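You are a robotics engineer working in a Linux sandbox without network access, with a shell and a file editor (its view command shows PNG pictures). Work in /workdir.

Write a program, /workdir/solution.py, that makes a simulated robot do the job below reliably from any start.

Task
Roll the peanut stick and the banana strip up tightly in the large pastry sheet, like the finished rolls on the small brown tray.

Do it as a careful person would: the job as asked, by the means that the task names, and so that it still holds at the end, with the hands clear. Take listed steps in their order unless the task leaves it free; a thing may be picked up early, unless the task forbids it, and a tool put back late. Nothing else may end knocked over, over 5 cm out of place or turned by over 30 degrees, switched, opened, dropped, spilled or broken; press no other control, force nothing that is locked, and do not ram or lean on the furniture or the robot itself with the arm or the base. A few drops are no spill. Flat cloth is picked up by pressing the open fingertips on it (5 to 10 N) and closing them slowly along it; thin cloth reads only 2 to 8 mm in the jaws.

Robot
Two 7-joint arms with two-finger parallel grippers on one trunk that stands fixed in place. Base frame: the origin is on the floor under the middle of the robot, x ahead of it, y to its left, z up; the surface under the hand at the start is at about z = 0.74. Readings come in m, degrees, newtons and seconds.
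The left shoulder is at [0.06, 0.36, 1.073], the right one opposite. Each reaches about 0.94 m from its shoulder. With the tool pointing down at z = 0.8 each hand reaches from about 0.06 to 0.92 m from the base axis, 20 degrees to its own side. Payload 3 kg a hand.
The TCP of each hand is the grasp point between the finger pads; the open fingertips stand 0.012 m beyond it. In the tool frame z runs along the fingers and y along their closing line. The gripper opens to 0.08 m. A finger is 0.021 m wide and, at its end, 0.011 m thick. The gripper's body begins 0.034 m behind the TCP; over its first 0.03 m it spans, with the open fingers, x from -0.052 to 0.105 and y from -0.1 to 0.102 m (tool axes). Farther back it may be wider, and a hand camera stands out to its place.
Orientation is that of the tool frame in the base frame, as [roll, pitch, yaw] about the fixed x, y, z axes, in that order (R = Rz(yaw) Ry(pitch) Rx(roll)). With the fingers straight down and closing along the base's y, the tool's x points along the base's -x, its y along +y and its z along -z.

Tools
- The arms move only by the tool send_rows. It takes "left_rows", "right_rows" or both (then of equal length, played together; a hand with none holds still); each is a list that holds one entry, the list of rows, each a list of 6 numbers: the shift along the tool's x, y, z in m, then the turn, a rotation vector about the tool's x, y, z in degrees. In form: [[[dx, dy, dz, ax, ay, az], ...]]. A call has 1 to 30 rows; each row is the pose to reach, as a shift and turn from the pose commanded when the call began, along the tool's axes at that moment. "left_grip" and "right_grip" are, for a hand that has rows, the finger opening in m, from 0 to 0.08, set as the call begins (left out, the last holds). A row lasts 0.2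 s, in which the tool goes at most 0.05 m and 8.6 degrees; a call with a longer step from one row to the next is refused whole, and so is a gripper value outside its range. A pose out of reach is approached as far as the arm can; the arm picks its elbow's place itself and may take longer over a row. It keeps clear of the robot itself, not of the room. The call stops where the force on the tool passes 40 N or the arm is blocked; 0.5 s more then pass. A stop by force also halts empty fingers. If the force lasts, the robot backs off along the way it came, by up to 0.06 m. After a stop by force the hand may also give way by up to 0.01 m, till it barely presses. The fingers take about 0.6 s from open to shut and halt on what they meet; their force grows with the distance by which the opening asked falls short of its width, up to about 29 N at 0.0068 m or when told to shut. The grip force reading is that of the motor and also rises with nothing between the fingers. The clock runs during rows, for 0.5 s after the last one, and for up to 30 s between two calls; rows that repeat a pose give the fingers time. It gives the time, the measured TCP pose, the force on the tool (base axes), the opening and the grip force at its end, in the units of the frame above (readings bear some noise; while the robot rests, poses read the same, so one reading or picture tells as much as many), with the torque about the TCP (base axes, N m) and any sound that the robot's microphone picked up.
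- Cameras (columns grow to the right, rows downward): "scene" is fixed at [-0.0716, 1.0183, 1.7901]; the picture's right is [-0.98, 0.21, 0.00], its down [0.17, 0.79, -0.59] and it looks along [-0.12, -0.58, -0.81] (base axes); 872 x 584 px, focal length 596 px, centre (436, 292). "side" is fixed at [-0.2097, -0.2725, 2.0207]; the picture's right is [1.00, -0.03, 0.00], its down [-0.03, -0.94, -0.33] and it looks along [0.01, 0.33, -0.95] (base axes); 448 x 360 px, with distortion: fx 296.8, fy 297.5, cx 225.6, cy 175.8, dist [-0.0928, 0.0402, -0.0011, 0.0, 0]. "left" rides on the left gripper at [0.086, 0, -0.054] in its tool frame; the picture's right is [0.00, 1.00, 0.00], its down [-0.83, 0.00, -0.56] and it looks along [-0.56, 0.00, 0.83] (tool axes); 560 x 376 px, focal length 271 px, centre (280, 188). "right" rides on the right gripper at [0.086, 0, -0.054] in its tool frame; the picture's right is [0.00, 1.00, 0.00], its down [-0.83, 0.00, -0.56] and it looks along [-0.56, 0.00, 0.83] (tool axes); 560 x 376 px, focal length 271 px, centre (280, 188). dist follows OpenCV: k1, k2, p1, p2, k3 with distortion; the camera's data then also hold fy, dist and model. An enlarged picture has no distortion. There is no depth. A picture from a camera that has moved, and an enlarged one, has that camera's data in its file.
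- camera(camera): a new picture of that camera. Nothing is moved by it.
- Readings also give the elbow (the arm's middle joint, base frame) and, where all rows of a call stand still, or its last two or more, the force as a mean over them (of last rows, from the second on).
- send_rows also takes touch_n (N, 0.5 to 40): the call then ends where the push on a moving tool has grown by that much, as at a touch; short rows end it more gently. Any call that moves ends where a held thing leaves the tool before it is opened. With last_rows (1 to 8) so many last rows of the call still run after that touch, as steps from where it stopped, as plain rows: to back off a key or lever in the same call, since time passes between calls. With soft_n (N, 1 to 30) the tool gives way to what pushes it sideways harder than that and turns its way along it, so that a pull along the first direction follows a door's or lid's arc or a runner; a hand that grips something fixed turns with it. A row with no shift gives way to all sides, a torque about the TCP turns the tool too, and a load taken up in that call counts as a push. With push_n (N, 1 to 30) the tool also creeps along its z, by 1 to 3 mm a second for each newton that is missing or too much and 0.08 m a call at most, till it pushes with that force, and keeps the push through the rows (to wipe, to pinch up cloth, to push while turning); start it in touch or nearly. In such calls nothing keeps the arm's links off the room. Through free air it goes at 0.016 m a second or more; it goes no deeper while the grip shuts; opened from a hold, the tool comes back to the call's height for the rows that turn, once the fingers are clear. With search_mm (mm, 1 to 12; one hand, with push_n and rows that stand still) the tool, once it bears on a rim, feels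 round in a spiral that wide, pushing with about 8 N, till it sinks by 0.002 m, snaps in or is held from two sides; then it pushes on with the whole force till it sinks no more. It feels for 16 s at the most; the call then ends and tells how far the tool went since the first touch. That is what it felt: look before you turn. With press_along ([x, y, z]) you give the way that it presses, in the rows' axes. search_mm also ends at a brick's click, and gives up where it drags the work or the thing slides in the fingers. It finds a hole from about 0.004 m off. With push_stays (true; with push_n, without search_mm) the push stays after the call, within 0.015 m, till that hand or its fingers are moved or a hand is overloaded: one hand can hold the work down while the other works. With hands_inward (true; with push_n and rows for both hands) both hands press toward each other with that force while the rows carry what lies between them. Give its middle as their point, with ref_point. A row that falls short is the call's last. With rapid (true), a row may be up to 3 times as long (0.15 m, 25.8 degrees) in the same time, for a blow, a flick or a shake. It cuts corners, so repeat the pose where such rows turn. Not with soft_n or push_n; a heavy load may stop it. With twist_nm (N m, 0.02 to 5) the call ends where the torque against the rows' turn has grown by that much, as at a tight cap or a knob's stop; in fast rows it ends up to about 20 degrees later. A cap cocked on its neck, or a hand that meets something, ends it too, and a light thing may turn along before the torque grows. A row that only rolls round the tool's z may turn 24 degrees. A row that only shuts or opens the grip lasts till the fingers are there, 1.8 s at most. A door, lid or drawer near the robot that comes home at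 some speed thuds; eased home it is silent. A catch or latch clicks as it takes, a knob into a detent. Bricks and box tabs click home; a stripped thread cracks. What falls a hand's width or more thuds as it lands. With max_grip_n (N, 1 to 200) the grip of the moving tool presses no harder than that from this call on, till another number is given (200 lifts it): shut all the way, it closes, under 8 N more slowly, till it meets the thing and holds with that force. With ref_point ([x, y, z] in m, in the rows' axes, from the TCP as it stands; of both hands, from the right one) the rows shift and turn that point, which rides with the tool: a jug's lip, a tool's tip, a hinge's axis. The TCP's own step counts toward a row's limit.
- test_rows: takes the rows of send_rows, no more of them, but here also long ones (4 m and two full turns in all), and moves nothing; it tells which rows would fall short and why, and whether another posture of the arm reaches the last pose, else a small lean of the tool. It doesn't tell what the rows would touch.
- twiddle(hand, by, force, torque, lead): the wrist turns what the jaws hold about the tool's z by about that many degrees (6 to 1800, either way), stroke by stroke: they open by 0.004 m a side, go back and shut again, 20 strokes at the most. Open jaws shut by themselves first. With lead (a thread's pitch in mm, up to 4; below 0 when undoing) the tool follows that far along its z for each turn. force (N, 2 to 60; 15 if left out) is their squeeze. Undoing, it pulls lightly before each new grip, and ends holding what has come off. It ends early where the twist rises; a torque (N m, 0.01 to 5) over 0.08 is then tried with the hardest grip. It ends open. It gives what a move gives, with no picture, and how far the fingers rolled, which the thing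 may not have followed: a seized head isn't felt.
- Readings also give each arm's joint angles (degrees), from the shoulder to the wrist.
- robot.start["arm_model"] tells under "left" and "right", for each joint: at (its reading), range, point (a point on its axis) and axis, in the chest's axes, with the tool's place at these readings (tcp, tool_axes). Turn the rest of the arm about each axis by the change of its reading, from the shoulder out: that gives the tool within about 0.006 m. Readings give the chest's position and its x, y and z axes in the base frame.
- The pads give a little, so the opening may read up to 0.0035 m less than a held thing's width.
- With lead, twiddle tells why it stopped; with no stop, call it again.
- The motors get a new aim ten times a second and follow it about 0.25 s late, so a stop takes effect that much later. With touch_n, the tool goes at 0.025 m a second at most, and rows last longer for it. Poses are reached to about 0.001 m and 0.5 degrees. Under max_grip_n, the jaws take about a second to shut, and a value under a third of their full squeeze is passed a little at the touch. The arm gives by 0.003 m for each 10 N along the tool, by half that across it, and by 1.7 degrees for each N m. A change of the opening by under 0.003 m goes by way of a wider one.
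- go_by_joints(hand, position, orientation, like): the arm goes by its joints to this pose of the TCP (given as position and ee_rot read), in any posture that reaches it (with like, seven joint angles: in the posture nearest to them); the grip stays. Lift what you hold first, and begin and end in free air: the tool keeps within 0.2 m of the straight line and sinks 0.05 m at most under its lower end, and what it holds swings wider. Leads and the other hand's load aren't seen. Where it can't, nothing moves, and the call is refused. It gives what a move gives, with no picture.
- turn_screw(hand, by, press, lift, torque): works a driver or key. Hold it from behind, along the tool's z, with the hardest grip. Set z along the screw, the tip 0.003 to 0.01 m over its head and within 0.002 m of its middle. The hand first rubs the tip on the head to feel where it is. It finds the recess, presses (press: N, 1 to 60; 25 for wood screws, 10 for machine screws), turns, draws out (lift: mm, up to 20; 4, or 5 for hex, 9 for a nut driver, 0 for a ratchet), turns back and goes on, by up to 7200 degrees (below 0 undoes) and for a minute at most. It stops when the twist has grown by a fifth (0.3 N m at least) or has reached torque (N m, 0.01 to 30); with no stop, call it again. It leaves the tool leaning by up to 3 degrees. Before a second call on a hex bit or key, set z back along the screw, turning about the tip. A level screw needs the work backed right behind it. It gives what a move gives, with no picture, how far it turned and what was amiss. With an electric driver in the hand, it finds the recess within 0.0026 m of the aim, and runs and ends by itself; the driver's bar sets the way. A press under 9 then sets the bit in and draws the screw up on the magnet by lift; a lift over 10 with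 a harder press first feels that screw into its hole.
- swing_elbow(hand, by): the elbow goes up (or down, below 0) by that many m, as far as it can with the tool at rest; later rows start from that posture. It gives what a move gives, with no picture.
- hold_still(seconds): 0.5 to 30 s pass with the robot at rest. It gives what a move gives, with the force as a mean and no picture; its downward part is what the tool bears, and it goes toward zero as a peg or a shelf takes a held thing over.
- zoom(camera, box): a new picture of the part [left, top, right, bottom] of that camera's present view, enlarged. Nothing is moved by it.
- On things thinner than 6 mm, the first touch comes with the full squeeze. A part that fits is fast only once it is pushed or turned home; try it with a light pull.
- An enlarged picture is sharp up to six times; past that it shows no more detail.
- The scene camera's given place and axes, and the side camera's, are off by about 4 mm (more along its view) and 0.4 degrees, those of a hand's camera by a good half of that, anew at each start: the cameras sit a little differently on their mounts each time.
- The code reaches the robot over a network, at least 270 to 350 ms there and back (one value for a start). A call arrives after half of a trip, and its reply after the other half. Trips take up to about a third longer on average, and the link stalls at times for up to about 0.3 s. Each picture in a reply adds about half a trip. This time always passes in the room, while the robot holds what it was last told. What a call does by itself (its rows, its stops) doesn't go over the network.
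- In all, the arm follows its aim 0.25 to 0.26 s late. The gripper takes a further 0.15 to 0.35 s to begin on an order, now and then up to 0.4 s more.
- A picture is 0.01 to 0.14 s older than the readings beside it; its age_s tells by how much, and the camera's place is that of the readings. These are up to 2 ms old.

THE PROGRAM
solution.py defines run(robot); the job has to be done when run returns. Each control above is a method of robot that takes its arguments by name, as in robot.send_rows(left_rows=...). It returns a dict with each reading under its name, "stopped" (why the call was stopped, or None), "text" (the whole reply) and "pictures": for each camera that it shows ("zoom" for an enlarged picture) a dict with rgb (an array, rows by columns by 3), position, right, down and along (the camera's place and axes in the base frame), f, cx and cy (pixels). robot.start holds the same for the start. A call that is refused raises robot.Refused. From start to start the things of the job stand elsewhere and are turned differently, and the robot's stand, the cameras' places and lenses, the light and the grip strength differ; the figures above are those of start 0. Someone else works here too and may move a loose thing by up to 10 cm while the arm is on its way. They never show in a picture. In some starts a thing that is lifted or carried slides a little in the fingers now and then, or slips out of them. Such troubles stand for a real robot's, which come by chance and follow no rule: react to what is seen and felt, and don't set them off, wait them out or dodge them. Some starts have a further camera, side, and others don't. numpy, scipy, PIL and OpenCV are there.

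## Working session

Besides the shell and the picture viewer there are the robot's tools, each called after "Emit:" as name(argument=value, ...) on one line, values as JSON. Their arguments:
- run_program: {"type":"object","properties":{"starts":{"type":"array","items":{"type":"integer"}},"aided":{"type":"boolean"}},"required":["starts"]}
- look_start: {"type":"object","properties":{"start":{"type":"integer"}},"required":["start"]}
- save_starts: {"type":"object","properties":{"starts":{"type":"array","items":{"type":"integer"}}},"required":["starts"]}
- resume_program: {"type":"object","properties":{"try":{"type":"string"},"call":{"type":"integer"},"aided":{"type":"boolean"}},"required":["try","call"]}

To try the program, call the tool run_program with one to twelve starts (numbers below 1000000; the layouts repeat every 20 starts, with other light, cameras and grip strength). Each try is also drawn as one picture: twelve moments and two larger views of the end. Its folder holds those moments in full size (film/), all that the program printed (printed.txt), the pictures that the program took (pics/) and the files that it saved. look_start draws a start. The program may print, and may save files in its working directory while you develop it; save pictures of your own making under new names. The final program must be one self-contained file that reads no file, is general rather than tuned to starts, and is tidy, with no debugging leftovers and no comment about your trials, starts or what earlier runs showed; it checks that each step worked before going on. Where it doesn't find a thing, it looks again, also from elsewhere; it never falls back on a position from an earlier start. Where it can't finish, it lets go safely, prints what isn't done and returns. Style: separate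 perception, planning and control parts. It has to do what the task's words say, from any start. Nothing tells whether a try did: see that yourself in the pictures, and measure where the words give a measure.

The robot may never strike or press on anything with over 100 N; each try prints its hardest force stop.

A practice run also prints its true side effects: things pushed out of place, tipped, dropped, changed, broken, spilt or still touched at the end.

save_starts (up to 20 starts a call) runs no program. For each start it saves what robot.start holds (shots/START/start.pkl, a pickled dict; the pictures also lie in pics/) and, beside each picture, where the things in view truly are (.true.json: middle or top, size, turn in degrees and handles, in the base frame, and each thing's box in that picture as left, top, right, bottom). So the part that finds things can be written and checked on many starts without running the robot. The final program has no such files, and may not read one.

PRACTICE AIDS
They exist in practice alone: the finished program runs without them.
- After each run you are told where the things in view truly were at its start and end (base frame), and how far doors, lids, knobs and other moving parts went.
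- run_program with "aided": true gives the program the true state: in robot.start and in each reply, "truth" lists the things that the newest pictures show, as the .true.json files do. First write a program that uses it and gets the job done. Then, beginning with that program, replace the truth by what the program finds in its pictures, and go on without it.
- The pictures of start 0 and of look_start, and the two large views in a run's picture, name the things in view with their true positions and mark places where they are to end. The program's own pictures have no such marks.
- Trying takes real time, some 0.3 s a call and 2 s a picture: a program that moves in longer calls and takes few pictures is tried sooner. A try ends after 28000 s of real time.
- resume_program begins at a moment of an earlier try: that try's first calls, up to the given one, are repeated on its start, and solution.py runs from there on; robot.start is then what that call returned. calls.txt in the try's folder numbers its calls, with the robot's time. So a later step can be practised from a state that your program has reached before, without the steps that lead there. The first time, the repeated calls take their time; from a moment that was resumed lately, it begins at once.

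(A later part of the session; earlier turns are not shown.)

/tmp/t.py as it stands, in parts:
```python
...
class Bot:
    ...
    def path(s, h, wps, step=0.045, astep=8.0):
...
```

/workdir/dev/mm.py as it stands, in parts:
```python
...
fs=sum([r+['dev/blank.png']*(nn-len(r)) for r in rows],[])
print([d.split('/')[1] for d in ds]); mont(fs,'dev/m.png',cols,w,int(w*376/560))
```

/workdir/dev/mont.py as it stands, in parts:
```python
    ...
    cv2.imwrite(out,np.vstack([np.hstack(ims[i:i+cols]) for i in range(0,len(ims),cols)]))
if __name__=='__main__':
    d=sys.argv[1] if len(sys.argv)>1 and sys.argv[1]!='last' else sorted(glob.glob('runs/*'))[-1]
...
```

```bash
cd /workdir; for d in runs/020_*; do echo $d $(grep -o 'gap [0-9.]*' $d/log.txt | cut -c5- | tr '\n' ' '); grep -E 'STOP|ASTRAY|REFUSED' $d/log.txt | cut -c1-300; done; cat runs/020_start311/log.txt runs/020_start411/log.txt runs/020_start306/log.txt
```

```text
runs/020_start301 0.501 0.215 0.383 0.31 0.223 0.554 0.339 0.603 0.341 0.382 0.31 0.187 0.353 0.366 0.214
runs/020_start306 0.501 0.208 0.308 0.256 0.183 0.514 0.303 0.502 0.301 0.31 0.251 0.127 0.364 0.38 0.148
runs/020_start309 0.5 0.217 0.449 0.376 0.293 0.427 0.646 0.674 0.473 0.45 0.379 0.259 0.379 0.389 0.285
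runs/020_start310 0.494 0.211 0.365 0.294 0.209 0.648 0.413 0.636 0.418 0.364 0.294 0.162 0.358 0.376 0.192
ASTRAY [('right', array([-3. ,  0.7,  2.8]))] t: 17.7
ASTRAY [('right', array([-1. ,  3. , -3.5]))] t: 21.4
ASTRAY [('left', array([-2.2, -1.9, -4.6]))] t: 24.9
ASTRAY [('left', array([2.8, 0.2, 4.1]))] t: 28.0
ASTRAY [('right', array([-1.5,  3.4, -2.7]))] t: 50.0
ASTRAY [('right', array([ 1.6, -4.5,  0.7]))] t: 53.2
ASTRAY [('left', array([-3.4,  1.3, -1.9]))] t: 56.1
ASTRAY [('left', array([3.6, 1.1, 2.9]))] t: 59.5
runs/020_start311 0.496 0.213 0.431 0.364 0.286 0.47 0.629 0.709 0.483 0.428 0.365 0.246 0.389 0.398 0.264
ASTRAY [('right', array([-3.5,  0.6, -1.9]))] t: 4.5
ASTRAY [('right', array([-4. ,  0.5,  1.7]))] t: 34.8
ASTRAY [('left', array([-1.3,  4.3,  0.1]))] t: 56.8
runs/020_start312 0.507 0.23 0.454 0.385 0.3 0.406 0.641 0.686 0.504 0.453 0.384 0.269 0.383 0.397 0.278
runs/020_start401 0.498 0.208 0.356 0.318 0.232 0.562 0.342 0.61 0.342 0.355 0.319 0.192 0.35 0.371 0.224
runs/020_start406 0.498 0.212 0.232 0.179 0.204 0.468 0.263 0.454 0.265 0.354 0.3 0.165 0.343 0.363 0.206
ASTRAY [('left', array([-5.9, 13.4,  7. ]))] t: 20.7
ASTRAY [('left', array([-22.8,  55.6,  78.4])), ('right', array([-19.7, -27.5,  54.4]))] t: 25.9
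ASTRAY [('left', array([4.5, 1.3, 2.4]))] t: 45.7
ASTRAY [('right', array([ 5.4,  0.8, -1.8]))] t: 48.8
ASTRAY [('left', array([-2.3, -1.8, -5. ]))] t: 56.1
ASTRAY [('right', array([-6.6, -0.3,  1.8]))] t: 59.5
ASTRAY [('right', array([-1.3,  1.3, -5. ]))] t: 62.3
ASTRAY [('right', array([ 0.7, -3.7,  1.8]))] t: 65.8
runs/020_start409 0.497 0.207 0.365 0.374 0.295 0.426 0.64 0.665 0.471 0.366 0.372 0.256 0.381 0.392 0.282
ASTRAY [('right', array([1. , 3.5, 3.1]))] t: 56.5
ASTRAY [('left', array([4.5, 0.6, 0.7]))] t: 59.2
ASTRAY [('left', array([-3.8, -1.8, -0.5])), ('right', array([-0.9, -4.1, -3.2]))] t: 62.8
runs/020_start410 0.508 0.208 0.225 0.176 0.193 0.593 0.354 0.566 0.36 0.228 0.176 0.219 0.343 0.358 0.149
ASTRAY [('left', array([-24.9,  39.6,  73.3])), ('right', array([-13.9, -32.2,  53.9]))] t: 22.1
ASTRAY [('right', array([ 4.3,  1.5, -2.9]))] t: 25.5
ASTRAY [('left', array([ 2. , -2.4, -3.6]))] t: 43.2
ASTRAY [('left', array([0.7, 4.8, 3.5]))] t: 46.1
ASTRAY [('right', array([-3. , -4.5,  1.9]))] t: 50.0
ASTRAY [('left', array([-49.8,  32.7,  72.1])), ('right', array([-31.4, -27.2,  53.4]))] t: 60.7
runs/020_start411 0.493 0.202 0.367 0.373 0.292 0.469 0.63 0.726 0.497 0.367 0.378 0.259 0.381 0.392 0.283
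runs/020_start412 0.499 0.218 0.367 0.379 0.3 0.401 0.64 0.684 0.5 0.369 0.382 0.265 0.384 0.391 0.272
ASTRAY [('right', array([-3.5,  0.6, -1.9]))] t: 4.5
left_position: [0.4988, 0.3292, 1.0289]
left_ee_rot: [-179.9, -0.1, 89.9]
left_force: [0.6, 1
[4] search gap 0.496 [0.06 0.36 1.4 ] [ 0.05 -0.38  1.4 ] [  1. -16.   3. 142.   1.  53. -87.] [ 19. -16. -14. 143.  -5.  53. -82.]
[8] cal gap 0.213 [-0.03  0.33  1.39] [ 0.01 -0.36  1.39] [  6. -28.  30. 158.  18.  48.  -9.] [ 22. -23.  13. 157.   7.  46.   0.]
[17] spread gap 0.431 [0.26 0.61 1.13] [ 0.22 -0.53  1.31] [-66.  82.  97. 147. -80.  87.  -9.] [-69.  45.  96. 148. -58.  56. -18.]
[19] survey gap 0.364 [0.3  0.58 1.11] [ 0.27 -0.48  1.29] [-56.  82.  89. 140. -86.  84.  -6.] [-50.  44.  80. 142. -62.  50. -13.]
[20] far gap 0.286 [0.34 0.52 1.1 ] [ 0.33 -0.43  1.23] [-44.  82.  77. 130. -92.  75.  -4.] [-30.  52.  62. 130. -72.  48.  -7.]
[26] peanut stickright gap 0.47 [0.04 0.67 1.17] [ 0.32 -0.21  1.2 ] [-107.   78.  109.  129.  -68.   96.  -65.] [ 15.  60.  63. 106. -64.  60.  24.]
[30] put gap 0.629 [0.04 0.67 1.17] [ 0.33 -0.39  1.25] [-107.   78.  109.  129.  -68.   96.  -65.] [-23.  50.  67. 132. -69.  49.   2.]
ASTRAY [('right', array([-4. ,  0.5,  1.7]))] t: 34.8
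left_position: [0.4996, 0.5479, 1.0313]
left_ee_rot: [-179.9, 0.0, 90.0]
left_force: [0.7, 0
[37] banana stripleft gap 0.709 [0.19 0.66 1.11] [ 0.11 -0.61  1.28] [-82.  82.  82. 136. -90.  79. -39.] [-97.  55. 111. 138. -52.  76. -46.]
[42] put gap 0.483 [0.36 0.48 1.1 ] [ 0.11 -0.61  1.28] [-36.  82.  81. 133. -90.  78.   6.] [-97.  55. 111. 138. -52.  76. -46.]
[48] spread gap 0.428 [0.26 0.61 1.16] [ 0.22 -0.53  1.3 ] [-67.  76.  97. 147. -76.  82. -10.] [-69.  45.  97. 148. -58.  56. -18.]
[50] survey gap 0.365 [0.3  0.57 1.15] [ 0.27 -0.49  1.29] [-56.  76.  88. 141. -83.  77.  -6.] [-51.  44.  80. 142. -62.  50. -14.]
[52] far tilt gap 0.246 [0.35 0.51 1.1 ] [ 0.35 -0.44  1.2 ] [-41.  82.  76. 120. -75.  78. -16.] [-30.  60.  63. 120. -56.  59. -23.]
[54] over gap 0.389 [0.33 0.5  1.18] [ 0.28 -0.38  1.31] [ -43.   66.   76.  154. -117.   73.   28.] [ -24.   34.   63.  149. -105.   43.   39.]
ASTRAY [('left', array([-1.3,  4.3,  0.1]))] t: 56.8
left_position: [0.2426, 0.0813, 0.7874]
left_ee_rot: [159.8, 0.1, 90.2]
left_force: [0.0, -0
[57] near tilt gap 0.398 [0.35 0.48 1.17] [ 0.28 -0.36  1.32] [ -38.   68.   76.  163. -114.   77.   40.] [ -20.   35.   69.  158. -101.   46.   49.]
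[59] over2 gap 0.264 [0.34 0.52 1.09] [ 0.34 -0.46  1.21] [-45.  83.  76. 132. -68.  78.  -9.] [-35.  59.  68. 133. -49.  59. -19.]
[3] search gap 0.493 [0.06 0.36 1.4 ] [ 0.06 -0.37  1.4 ] [  2. -15.   2. 142.   1.  54. -87.] [  9. -16.  -5. 142.  -1.  53. -85.]
[7] cal gap 0.202 [-0.02  0.33  1.39] [-0.01 -0.35  1.39] [  7. -27.  29. 158.  17.  47.  -9.] [ 15. -24.  22. 157.  12.  46.  -3.]
[16] spread gap 0.367 [0.31 0.54 1.18] [ 0.33 -0.53  1.17] [-50.  68.  83. 119. -74.  74. -25.] [-48.  72.  84. 118. -76.  77. -23.]
[18] survey gap 0.373 [0.29 0.56 1.19] [ 0.3  -0.55  1.18] [-56.  66.  86. 142. -78.  69.  -8.] [-53.  70.  86. 139. -80.  73.  -6.]
[20] far gap 0.292 [0.34 0.5  1.15] [ 0.35 -0.49  1.14] [-42.  71.  73. 131. -86.  65.  -4.] [-39.  74.  74. 128. -87.  68.  -4.]
[26] peanut stickright gap 0.469 [0.03 0.66 1.21] [ 0.36 -0.24  1.12] [-111.   69.  107.  130.  -63.   89.  -68.] [  8.  78.  78. 106. -82.  76.  29.]
[30] put gap 0.63 [0.03 0.66 1.21] [ 0.36 -0.45  1.15] [-111.   69.  107.  130.  -63.   89.  -68.] [-32.  74.  79. 131. -85.  71.   7.]
[36] banana stripleft gap 0.726 [0.19 0.65 1.16] [ 0.15 -0.65  1.19] [-81.  71.  80. 137. -84.  69. -39.] [-88.  73. 111. 136. -64.  92. -38.]
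[41] put gap 0.497 [0.36 0.46 1.14] [ 0.15 -0.65  1.19] [-34.  76.  79. 132. -86.  73.   6.] [-88.  73. 111. 136. -64.  92. -38.]
[45] spread gap 0.367 [0.32 0.54 1.16] [ 0.32 -0.53  1.16] [-50.  74.  85. 118. -77.  79. -24.] [-48.  72.  84. 117. -76.  77. -23.]
[46] survey gap 0.378 [0.3  0.56 1.17] [ 0.31 -0.55  1.17] [-57.  72.  87. 141. -81.  74.  -7.] [-54.  71.  86. 140. -80.  73.  -6.]
[48] far tilt gap 0.259 [0.35 0.5  1.1 ] [ 0.36 -0.49  1.11] [-40.  81.  76. 119. -74.  77. -16.] [-38.  80.  75. 118. -72.  76. -16.]
[50] over gap 0.381 [0.33 0.5  1.18] [ 0.34 -0.48  1.19] [ -42.   66.   75.  153. -117.   72.   28.] [ -39.   64.   75.  151. -115.   70.   30.]
[53] near tilt gap 0.392 [0.35 0.47 1.17] [ 0.36 -0.45  1.18] [ -37.   68.   75.  162. -114.   76.   40.] [ -32.   66.   75.  160. -112.   76.   42.]
[56] over2 gap 0.283 [0.34 0.53 1.1 ] [ 0.35 -0.51  1.1 ] [-45.  82.  76. 132. -67.  77. -10.] [-42.  81.  76. 131. -66.  75. -10.]
[3] search gap 0.501 [0.06 0.37 1.4 ] [ 0.06 -0.37  1.4 ] [ 11. -16.  -7. 142.  -2.  53. -85.] [ 12. -15.  -8. 142.  -2.  54. -84.]
[8] cal gap 0.208 [0.19 0.28 1.36] [ 0.08 -0.36  1.4 ] [ 26.  14.  12. 115.  -4.  51.   2.] [  6. -11.   2. 147.   1.  44. -15.]
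[15] spread gap 0.308 [0.35 0.39 1.23] [ 0.17 -0.45  1.37] [-22.  56.  72. 102. -58.  68. -30.] [-74.  20.  79. 139. -30.  42. -55.]
[17] survey gap 0.256 [0.37 0.35 1.19] [ 0.23 -0.46  1.33] [-12.  63.  66.  93. -62.  68. -29.] [-52.  28.  60. 132. -40.  39. -45.]
[19] far gap 0.183 [0.37 0.28 1.13] [ 0.3  -0.46  1.27] [  1.  73.  58.  77. -64.  65. -31.] [-35.  42.  46. 122. -51.  38. -35.]
[24] peanut stickleft gap 0.514 [0.29 0.46 1.28] [ 0.08 -0.53  1.35] [-42.  45.  72. 143. -69.  46.  12.] [-109.   36.  118.  140.  -35.   63.  -58.]
[29] put gap 0.303 [0.36 0.27 1.15] [ 0.08 -0.53  1.35] [  4.  69.  61.  84. -64.  66. -21.] [-109.   36.  118.  140.  -35.   63.  -58.]
[33] banana stripleft gap 0.502 [0.33 0.47 1.23] [ 0.08 -0.53  1.35] [-38.  55.  67. 119. -66.  56. -24.] [-109.   36.  117.  140.  -35.   63.  -58.]
[37] put gap 0.301 [0.36 0.27 1.15] [ 0.08 -0.53  1.35] [  4.  70.  62.  83. -64.  67. -22.] [-109.   36.  118.  140.  -35.   63.  -58.]
[42] spread gap 0.31 [0.34 0.39 1.23] [ 0.17 -0.46  1.37] [-21.  54.  70. 102. -56.  67. -31.] [-75.  20.  80. 139. -31.  42. -54.]
[43] survey gap 0.251 [0.36 0.34 1.19] [ 0.23 -0.46  1.33] [-10.  61.  63.  92. -59.  66. -30.] [-52.  28.  60. 132. -40.  40. -44.]
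[45] far tilt gap 0.127 [0.35 0.22 1.08] [ 0.33 -0.46  1.23] [ 13.  81.  57.  47. -49.  84. -47.] [-33.  51.  48. 107. -38.  57. -48.]
[47] over gap 0.364 [0.34 0.29 1.23] [ 0.25 -0.4   1.33] [  1.  50.  47. 112. -91.  42.  10.] [ -24.   24.   34.  141. -110.   20.   30.]
[50] near tilt gap 0.38 [0.32 0.3  1.27] [ 0.23 -0.38  1.35] [ -0.  44.  50. 126. -90.  42.  20.] [ -23.   18.   39.  154. -113.   20.   42.]
[52] over2 gap 0.148 [0.37 0.29 1.14] [ 0.3  -0.47  1.27] [  0.  70.  58.  80. -40.  78. -37.] [-39.  43.  52. 124. -29.  58. -48.]
```

```bash
cd /workdir; grep -v '^left_' runs/020_start406/log.txt; grep -v '^left_' runs/020_start410/log.txt;  grep -v '^left_' runs/020_start310/log.txt; cat runs/020_start410/calls.txt | head -20
```

```text
[3] search gap 0.498 [0.06 0.36 1.4 ] [ 0.06 -0.38  1.4 ] [  6. -16.  -2. 142.  -1.  54. -86.] [ 16. -16. -12. 142.  -4.  53. -83.]
[8] cal gap 0.212 [0.2  0.28 1.36] [ 0.08 -0.36  1.4 ] [ 22.  15.  16. 114.  -5.  52.   3.] [ 10. -11.  -2. 147.  -0.  45. -14.]
[18] spread gap 0.232 [0.37 0.41 1.17] [ 0.17 -0.07  1.18] [-24.  68.  77. 101. -70.  74. -18.] [  85.   70.  -86.  126.   75.   75. -128.]
ASTRAY [('left', array([-5.9, 13.4,  7. ]))] t: 20.7
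[21] survey gap 0.179 [0.38 0.38 1.16] [ 0.16 -0.1   1.24] [-18.  70.  75.  96. -71.  74. -23.] [  86.   56.  -78.  129.   68.   61. -116.]
ASTRAY [('left', array([-22.8,  55.6,  78.4])), ('right', array([-19.7, -27.5,  54.4]))] t: 25.9
[26] far gap 0.204 [0.38 0.37 1.15] [ 0.24 -0.34  1.34] [-17.  72.  75.  94. -72.  74. -23.] [  5.  19.   6. 132.  -4.  29. -68.]
[30] peanut stickleft gap 0.468 [0.32 0.51 1.21] [ 0.06 -0.35  1.4 ] [-47.  61.  78. 141. -80.  61.  16.] [ -0. -15.   4. 142.   1.  53. -87.]
[34] put gap 0.263 [0.37 0.27 1.11] [ 0.06 -0.35  1.4 ] [  1.  78.  71.  82. -74.  74. -20.] [ -0. -15.   4. 142.   1.  53. -87.]
[39] banana stripleft gap 0.454 [0.34 0.51 1.17] [ 0.06 -0.35  1.4 ] [-42.  68.  75. 118. -77.  67. -20.] [ -0. -15.   4. 142.   1.  53. -87.]
[43] put gap 0.265 [0.37 0.28 1.12] [ 0.06 -0.35  1.4 ] [  0.  77.  70.  83. -74.  73. -19.] [ -0. -15.   4. 142.   1.  53. -87.]
ASTRAY [('left', array([4.5, 1.3, 2.4]))] t: 45.7
ASTRAY [('right', array([ 5.4,  0.8, -1.8]))] t: 48.8
[52] spread gap 0.354 [0.37 0.41 1.17] [ 0.24 -0.61  1.17] [-24.  68.  78. 102. -70.  74. -17.] [-70.  71.  86. 125. -76.  76. -37.]
[53] survey gap 0.3 [0.38 0.36 1.15] [ 0.24 -0.61  1.17] [-15.  72.  75.  92. -72.  75. -26.] [-69.  71.  84. 129. -79.  74. -25.]
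ASTRAY [('left', array([-2.3, -1.8, -5. ]))] t: 56.1
[56] far tilt gap 0.165 [0.36 0.23 1.06] [ 0.32 -0.55  1.11] [ 10.  87.  69.  48. -62.  87. -44.] [-50.  79.  74. 105. -70.  80. -33.]
ASTRAY [('right', array([-6.6, -0.3,  1.8]))] t: 59.5
[60] over gap 0.343 [0.36 0.34 1.19] [ 0.25 -0.6   1.18] [ -11.   62.   62.  113. -101.   55.    8.] [ -67.   66.   73.  148. -119.   62.    9.]
ASTRAY [('right', array([-1.3,  1.3, -5. ]))] t: 62.3
[62] near tilt gap 0.363 [0.36 0.36 1.21] [ 0.24 -0.61  1.19] [ -14.   60.   66.  127. -101.   58.   18.] [ -69.   64.   72.  160. -120.   64.   18.]
ASTRAY [('right', array([ 0.7, -3.7,  1.8]))] t: 65.8
[66] over2 gap 0.206 [0.38 0.31 1.1 ] [ 0.29 -0.58  1.12] [ -4.  80.  70.  79. -53.  85. -32.] [-58.  76.  75. 120. -62.  81. -28.]
[3] search gap 0.508 [0.06 0.38 1.4 ] [ 0.05 -0.39  1.4 ] [ 17. -16. -13. 142.  -4.  54. -83.] [ 24. -16. -20. 142.  -6.  54. -81.]
[7] cal gap 0.208 [0.14 0.32 1.39] [ 0.14 -0.33  1.39] [ 23.   2.   6. 131.  -0.  47.   3.] [ 27.  -0.  -7. 134.  -0.  46. -14.]
[16] spread gap 0.225 [0.34 0.51 1.17] [ 0.12 -0.06  1.17] [-43.  70.  83. 115. -75.  76. -21.] [  93.   70.  -85.  121.   76.   76. -115.]
[18] survey gap 0.176 [0.35 0.48 1.16] [ 0.16 -0.09  1.22] [-37.  72.  80. 110. -76.  75. -17.] [  86.   58.  -72.  114.   65.   63. -111.]
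ASTRAY [('left', array([-24.9,  39.6,  73.3])), ('right', array([-13.9, -32.2,  53.9]))] t: 22.1
[22] far gap 0.193 [0.35 0.48 1.16] [ 0.25 -0.25  1.31] [-36.  72.  79. 109. -76.  74. -17.] [ 35.  28. -13. 117.  10.  36. -78.]
ASTRAY [('right', array([ 4.3,  1.5, -2.9]))] t: 25.5
[28] peanut stickleft gap 0.593 [0.2  0.63 1.19] [ 0.06 -0.39  1.4 ] [-79.  66.  82. 155. -86.  65.   5.] [ 26. -16. -22. 142.  -7.  53. -81.]
[32] put gap 0.354 [0.38 0.39 1.12] [ 0.06 -0.39  1.4 ] [-20.  78.  75. 101. -80.  74.  -8.] [ 26. -15. -22. 141.  -7.  53. -80.]
[37] banana stripleft gap 0.566 [0.33 0.53 1.11] [ 0.06 -0.4   1.4 ] [-47.  80.  78.  99. -81.  76. -88.] [ 26. -17. -21. 142.  -7.  54. -80.]
ASTRAY [('left', array([ 2. , -2.4, -3.6]))] t: 43.2
[43] put gap 0.36 [0.38 0.39 1.11] [ 0.06 -0.4   1.4 ] [-20.  79.  76. 100. -81.  74.  -8.] [ 26. -17. -21. 142.  -7.  54. -80.]
ASTRAY [('left', array([0.7, 4.8, 3.5]))] t: 46.1
ASTRAY [('right', array([-3. , -4.5,  1.9]))] t: 50.0
[53] spread gap 0.228 [0.34 0.51 1.16] [ 0.12 -0.05  1.18] [-43.  72.  84. 115. -76.  78. -20.] [  94.   70.  -85.  122.   75.   76. -116.]
[55] survey gap 0.176 [0.35 0.49 1.15] [ 0.16 -0.09  1.23] [-38.  74.  82. 111. -78.  77. -16.] [  85.   54.  -70.  115.   62.   60. -110.]
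ASTRAY [('left', array([-49.8,  32.7,  72.1])), ('right', array([-31.4, -27.2,  53.4]))] t: 60.7
[61] far tilt gap 0.219 [0.36 0.48 1.14] [ 0.29 -0.32  1.3 ] [-36.  75.  81. 109. -77.  77. -17.] [  3.  32.  20. 111. -14.  44. -63.]
[63] over gap 0.343 [0.36 0.46 1.16] [ 0.21 -0.19  1.3 ] [ -32.   69.   71.  127. -111.   67.   15.] [ 61.  33. -39. 134. -67. -10.   5.]
[66] near tilt gap 0.358 [0.36 0.45 1.17] [ 0.15 -0.16  1.31] [ -32.   69.   74.  139. -108.   71.   25.] [ 85.  33. -55. 150. -62. -18.   8.]
[70] over2 gap 0.149 [0.38 0.44 1.09] [ 0.32 -0.32  1.28] [-28.  82.  76.  99. -61.  83. -21.] [ -0.  38.  27. 110.  -9.  59. -62.]
[3] search gap 0.494 [0.06 0.37 1.4 ] [ 0.05 -0.35  1.4 ] [ 13. -15.  -9. 142.  -3.  54. -84.] [ -2. -15.   6. 142.   2.  53. -88.]
[7] cal gap 0.211 [0.14 0.32 1.39] [ 0.14 -0.33  1.39] [ 20.   2.   9. 131.  -1.  47.   3.] [  1.   0.  19. 133.  -0.  47. -14.]
[14] spread gap 0.365 [0.3  0.48 1.26] [ 0.28 -0.54  1.23] [-44.  50.  78. 120. -58.  63. -23.] [-56.  58.  83. 121. -64.  69. -36.]
[15] survey gap 0.294 [0.33 0.44 1.23] [ 0.32 -0.5   1.21] [-32.  56.  68. 111. -61.  61. -21.] [-44.  61.  75. 115. -68.  66. -32.]
ASTRAY [('right', array([-3. ,  0.7,  2.8]))] t: 17.7
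[18] far gap 0.209 [0.37 0.39 1.17] [ 0.36 -0.46  1.16] [-19.  65.  59.  99. -66.  58. -20.] [-32.  68.  66. 105. -74.  62. -30.]
ASTRAY [('right', array([-1. ,  3. , -3.5]))] t: 21.4
ASTRAY [('left', array([-2.2, -1.9, -4.6]))] t: 24.9
[25] peanut stickleft gap 0.648 [0.2  0.53 1.31] [ 0.12 -0.62  1.26] [-72.  38.  78. 156. -72.  40.   1.] [-94.  59. 110. 138. -55.  79. -44.]
ASTRAY [('left', array([2.8, 0.2, 4.1]))] t: 28.0
[30] put gap 0.413 [0.36 0.36 1.19] [ 0.12 -0.62  1.26] [-14.  61.  62. 102. -64.  60. -12.] [-94.  59. 110. 138. -55.  79. -44.]
[35] banana stripleft gap 0.636 [0.33 0.52 1.17] [ 0.12 -0.62  1.26] [-43.  66.  67. 100. -68.  64. -91.] [-94.  59. 110. 137. -55.  80. -45.]
[40] put gap 0.418 [0.37 0.37 1.18] [ 0.12 -0.62  1.26] [-15.  63.  63. 103. -66.  61. -11.] [-94.  59. 110. 137. -55.  80. -45.]
[46] spread gap 0.364 [0.3  0.48 1.26] [ 0.28 -0.54  1.23] [-44.  50.  77. 120. -57.  62. -23.] [-55.  58.  83. 121. -64.  69. -36.]
[47] survey gap 0.294 [0.33 0.44 1.23] [ 0.32 -0.5   1.21] [-32.  55.  69. 112. -61.  61. -21.] [-44.  61.  74. 115. -68.  66. -32.]
ASTRAY [('right', array([-1.5,  3.4, -2.7]))] t: 50.0
[50] far tilt gap 0.162 [0.38 0.37 1.13] [ 0.38 -0.42  1.12] [-15.  73.  61.  82. -53.  74. -34.] [-24.  75.  66.  87. -61.  78. -42.]
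ASTRAY [('right', array([ 1.6, -4.5,  0.7]))] t: 53.2
[53] over gap 0.358 [0.33 0.38 1.26] [ 0.32 -0.48  1.23] [-18.  47.  55. 125. -98.  46.  20.] [ -41.   54.   64.  133. -110.   47.    7.]
ASTRAY [('left', array([-3.4,  1.3, -1.9]))] t: 56.1
[56] near tilt gap 0.376 [0.32 0.37 1.27] [ 0.3  -0.5   1.25] [-18.  44.  60. 138. -96.  47.  30.] [ -46.   50.   68.  148. -110.   48.   16.]
ASTRAY [('left', array([3.6, 1.1, 2.9]))] t: 59.5
[60] over2 gap 0.192 [0.37 0.41 1.16] [ 0.36 -0.46  1.16] [-23.  68.  64. 101. -46.  72. -28.] [-33.  68.  67. 106. -51.  77. -37.]
1 3.3 s send_rows
2 3.6 s camera
3 4.0 s camera
4 7.3 s send_rows
5 7.6 s camera
6 8.0 s camera
7 10.6 s send_rows
8 13.4 s swing_elbow
9 16.4 s swing_elbow
10 18.0 s send_rows
11 20.8 s send_rows
12 22.1 s hold_still
13 24.2 s send_rows
14 25.5 s hold_still
15 28.3 s send_rows
16 28.5 s camera
17 29.9 s send_rows
18 32.3 s send_rows
19 34.0 s send_rows
20 35.0 s send_rows
```

```bash
cd /workdir; cat > dev/mv.py <<'E'
import sys,glob,pickle,cv2,numpy as np,re
def load(pat):
    fs=sorted(glob.glob(pat),key=lambda d:[int(x) for x in re.findall(r'\d+',d)])
    return [(f,pickle.load(open(f,'rb'))) for f in fs]
def sheet(ims,labels,cols,w,out='dev/m.png'):
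    h=int(w*ims[0].shape[0]/ims[0].shape[1]); rows=-(-len(ims)//cols); M=np.zeros((rows*h,cols*w,3),np.uint8)
    for i,(im,l) in enumerate(zip(ims,labels)):
        im=cv2.resize(im,(w,h),interpolation=cv2.INTER_AREA)
        if im.ndim==2: im=np.dstack([im]*3)
        im=np.ascontiguousarray(im[...,::-1]); cv2.putText(im,l,(2,12),0,0.45,(0,255,255),1)
        M[i//cols*h:(i//cols+1)*h,i%cols*w:(i%cols+1)*w]=im
    cv2.imwrite(out,M)
def lab(f): return f.split('/')[1].split('start')[1]+' '+f.split('/')[2][1:-4]
if __name__=='__main__':
    D=load(sys.argv[1]); sheet([d['pic']['rgb'] for f,d in D],[lab(f) for f,d in D],int(sys.argv[2]),int(sys.argv[3]))
E
python3 dev/mv.py 'runs/01[89]*/v*_sticks_left.pkl' 5 400
```

```text
(no output)
```

View /workdir/dev/m.png

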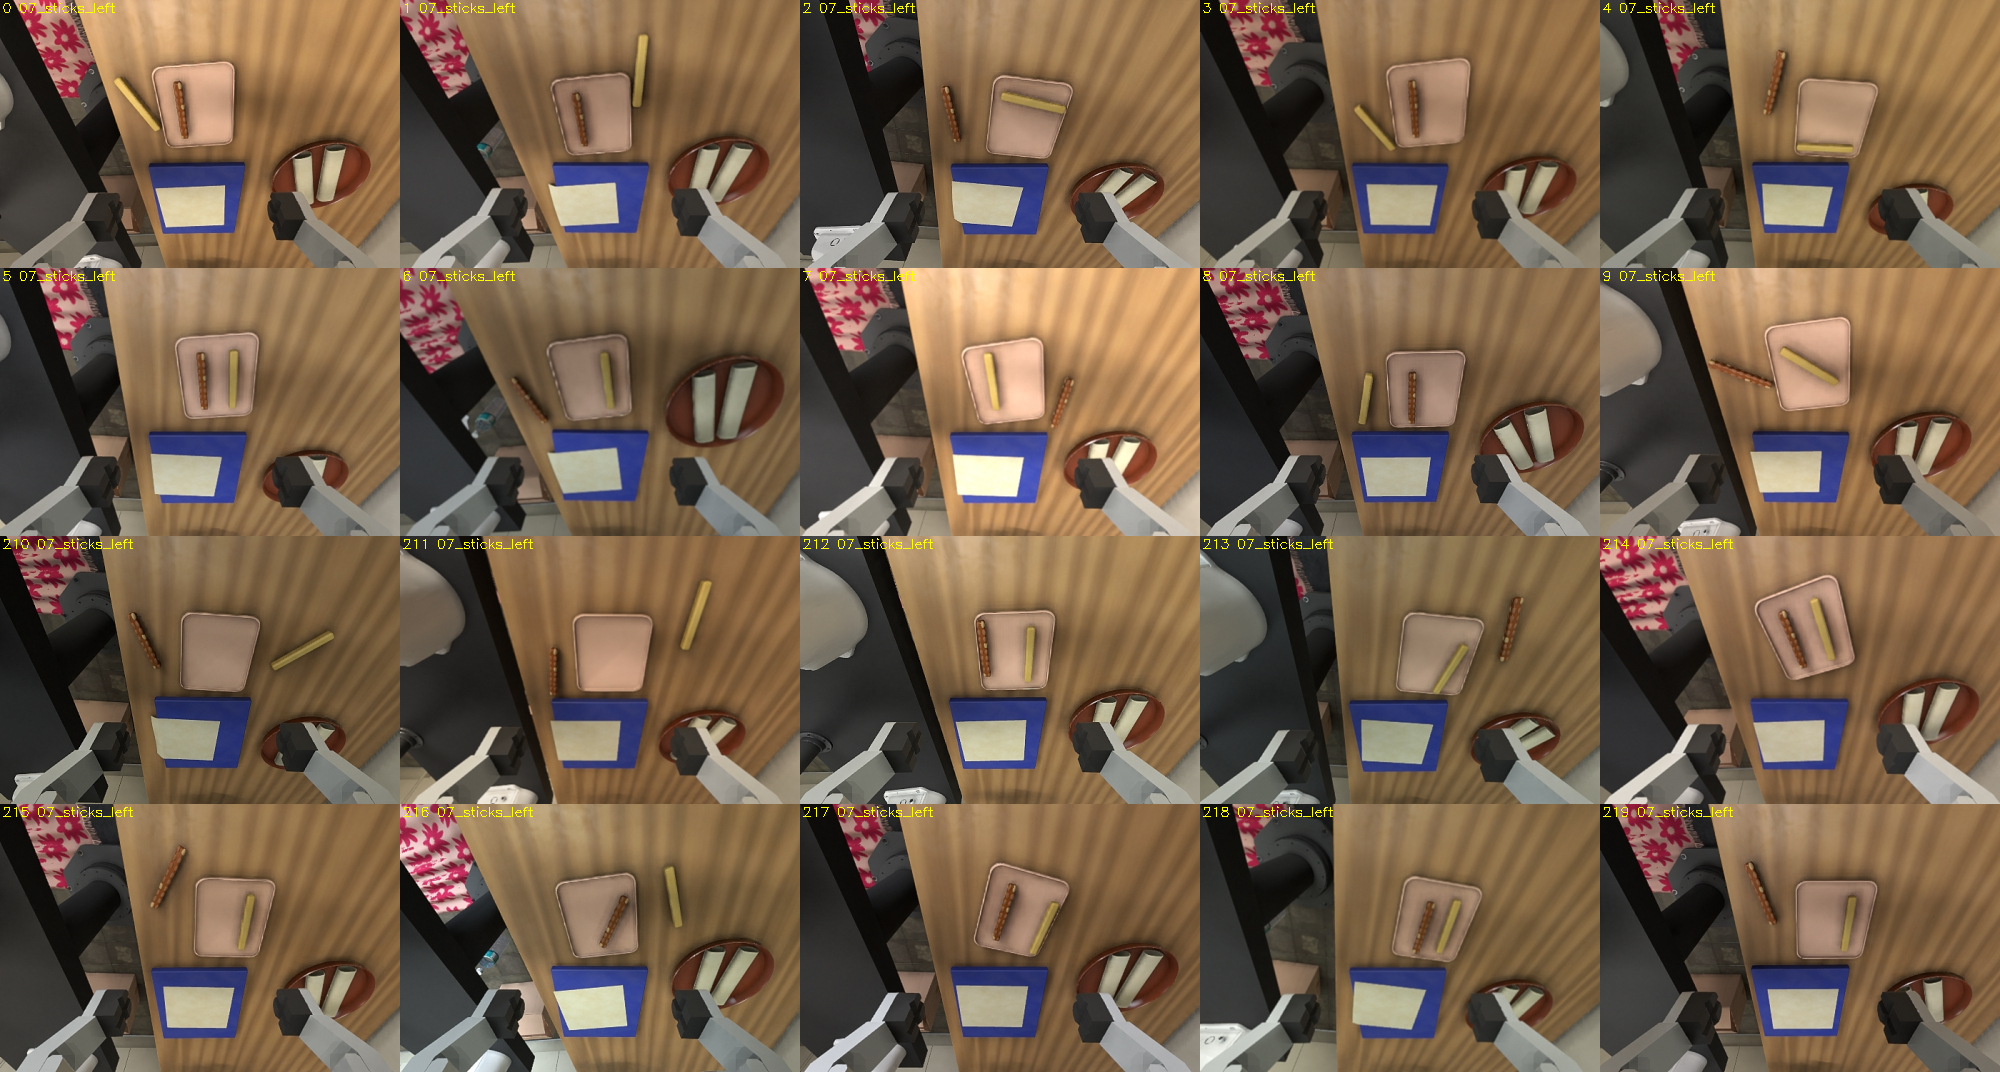

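```bash
cd /workdir; python3 - <<'E'
import sys; sys.path.insert(0,'dev')
from mv import *
D=[]
for s in ('018_start1','018_start6','018_start7','019_start211','019_start213'):
    L=load(f'runs/{s}/v*.pkl'); D+=[L[i] for i in (0,1,2,4,5,7,8,9)]
sheet([d['pic']['rgb'] for f,d in D],[lab(f) for f,d in D],8,250)
D=load('runs/018_start[167]/v*survey*.pkl')
sheet([d['pic']['rgb'] for f,d in D],[lab(f) for f,d in D],3,560,'dev/m2.png')
E
```

```text
(no output)
```

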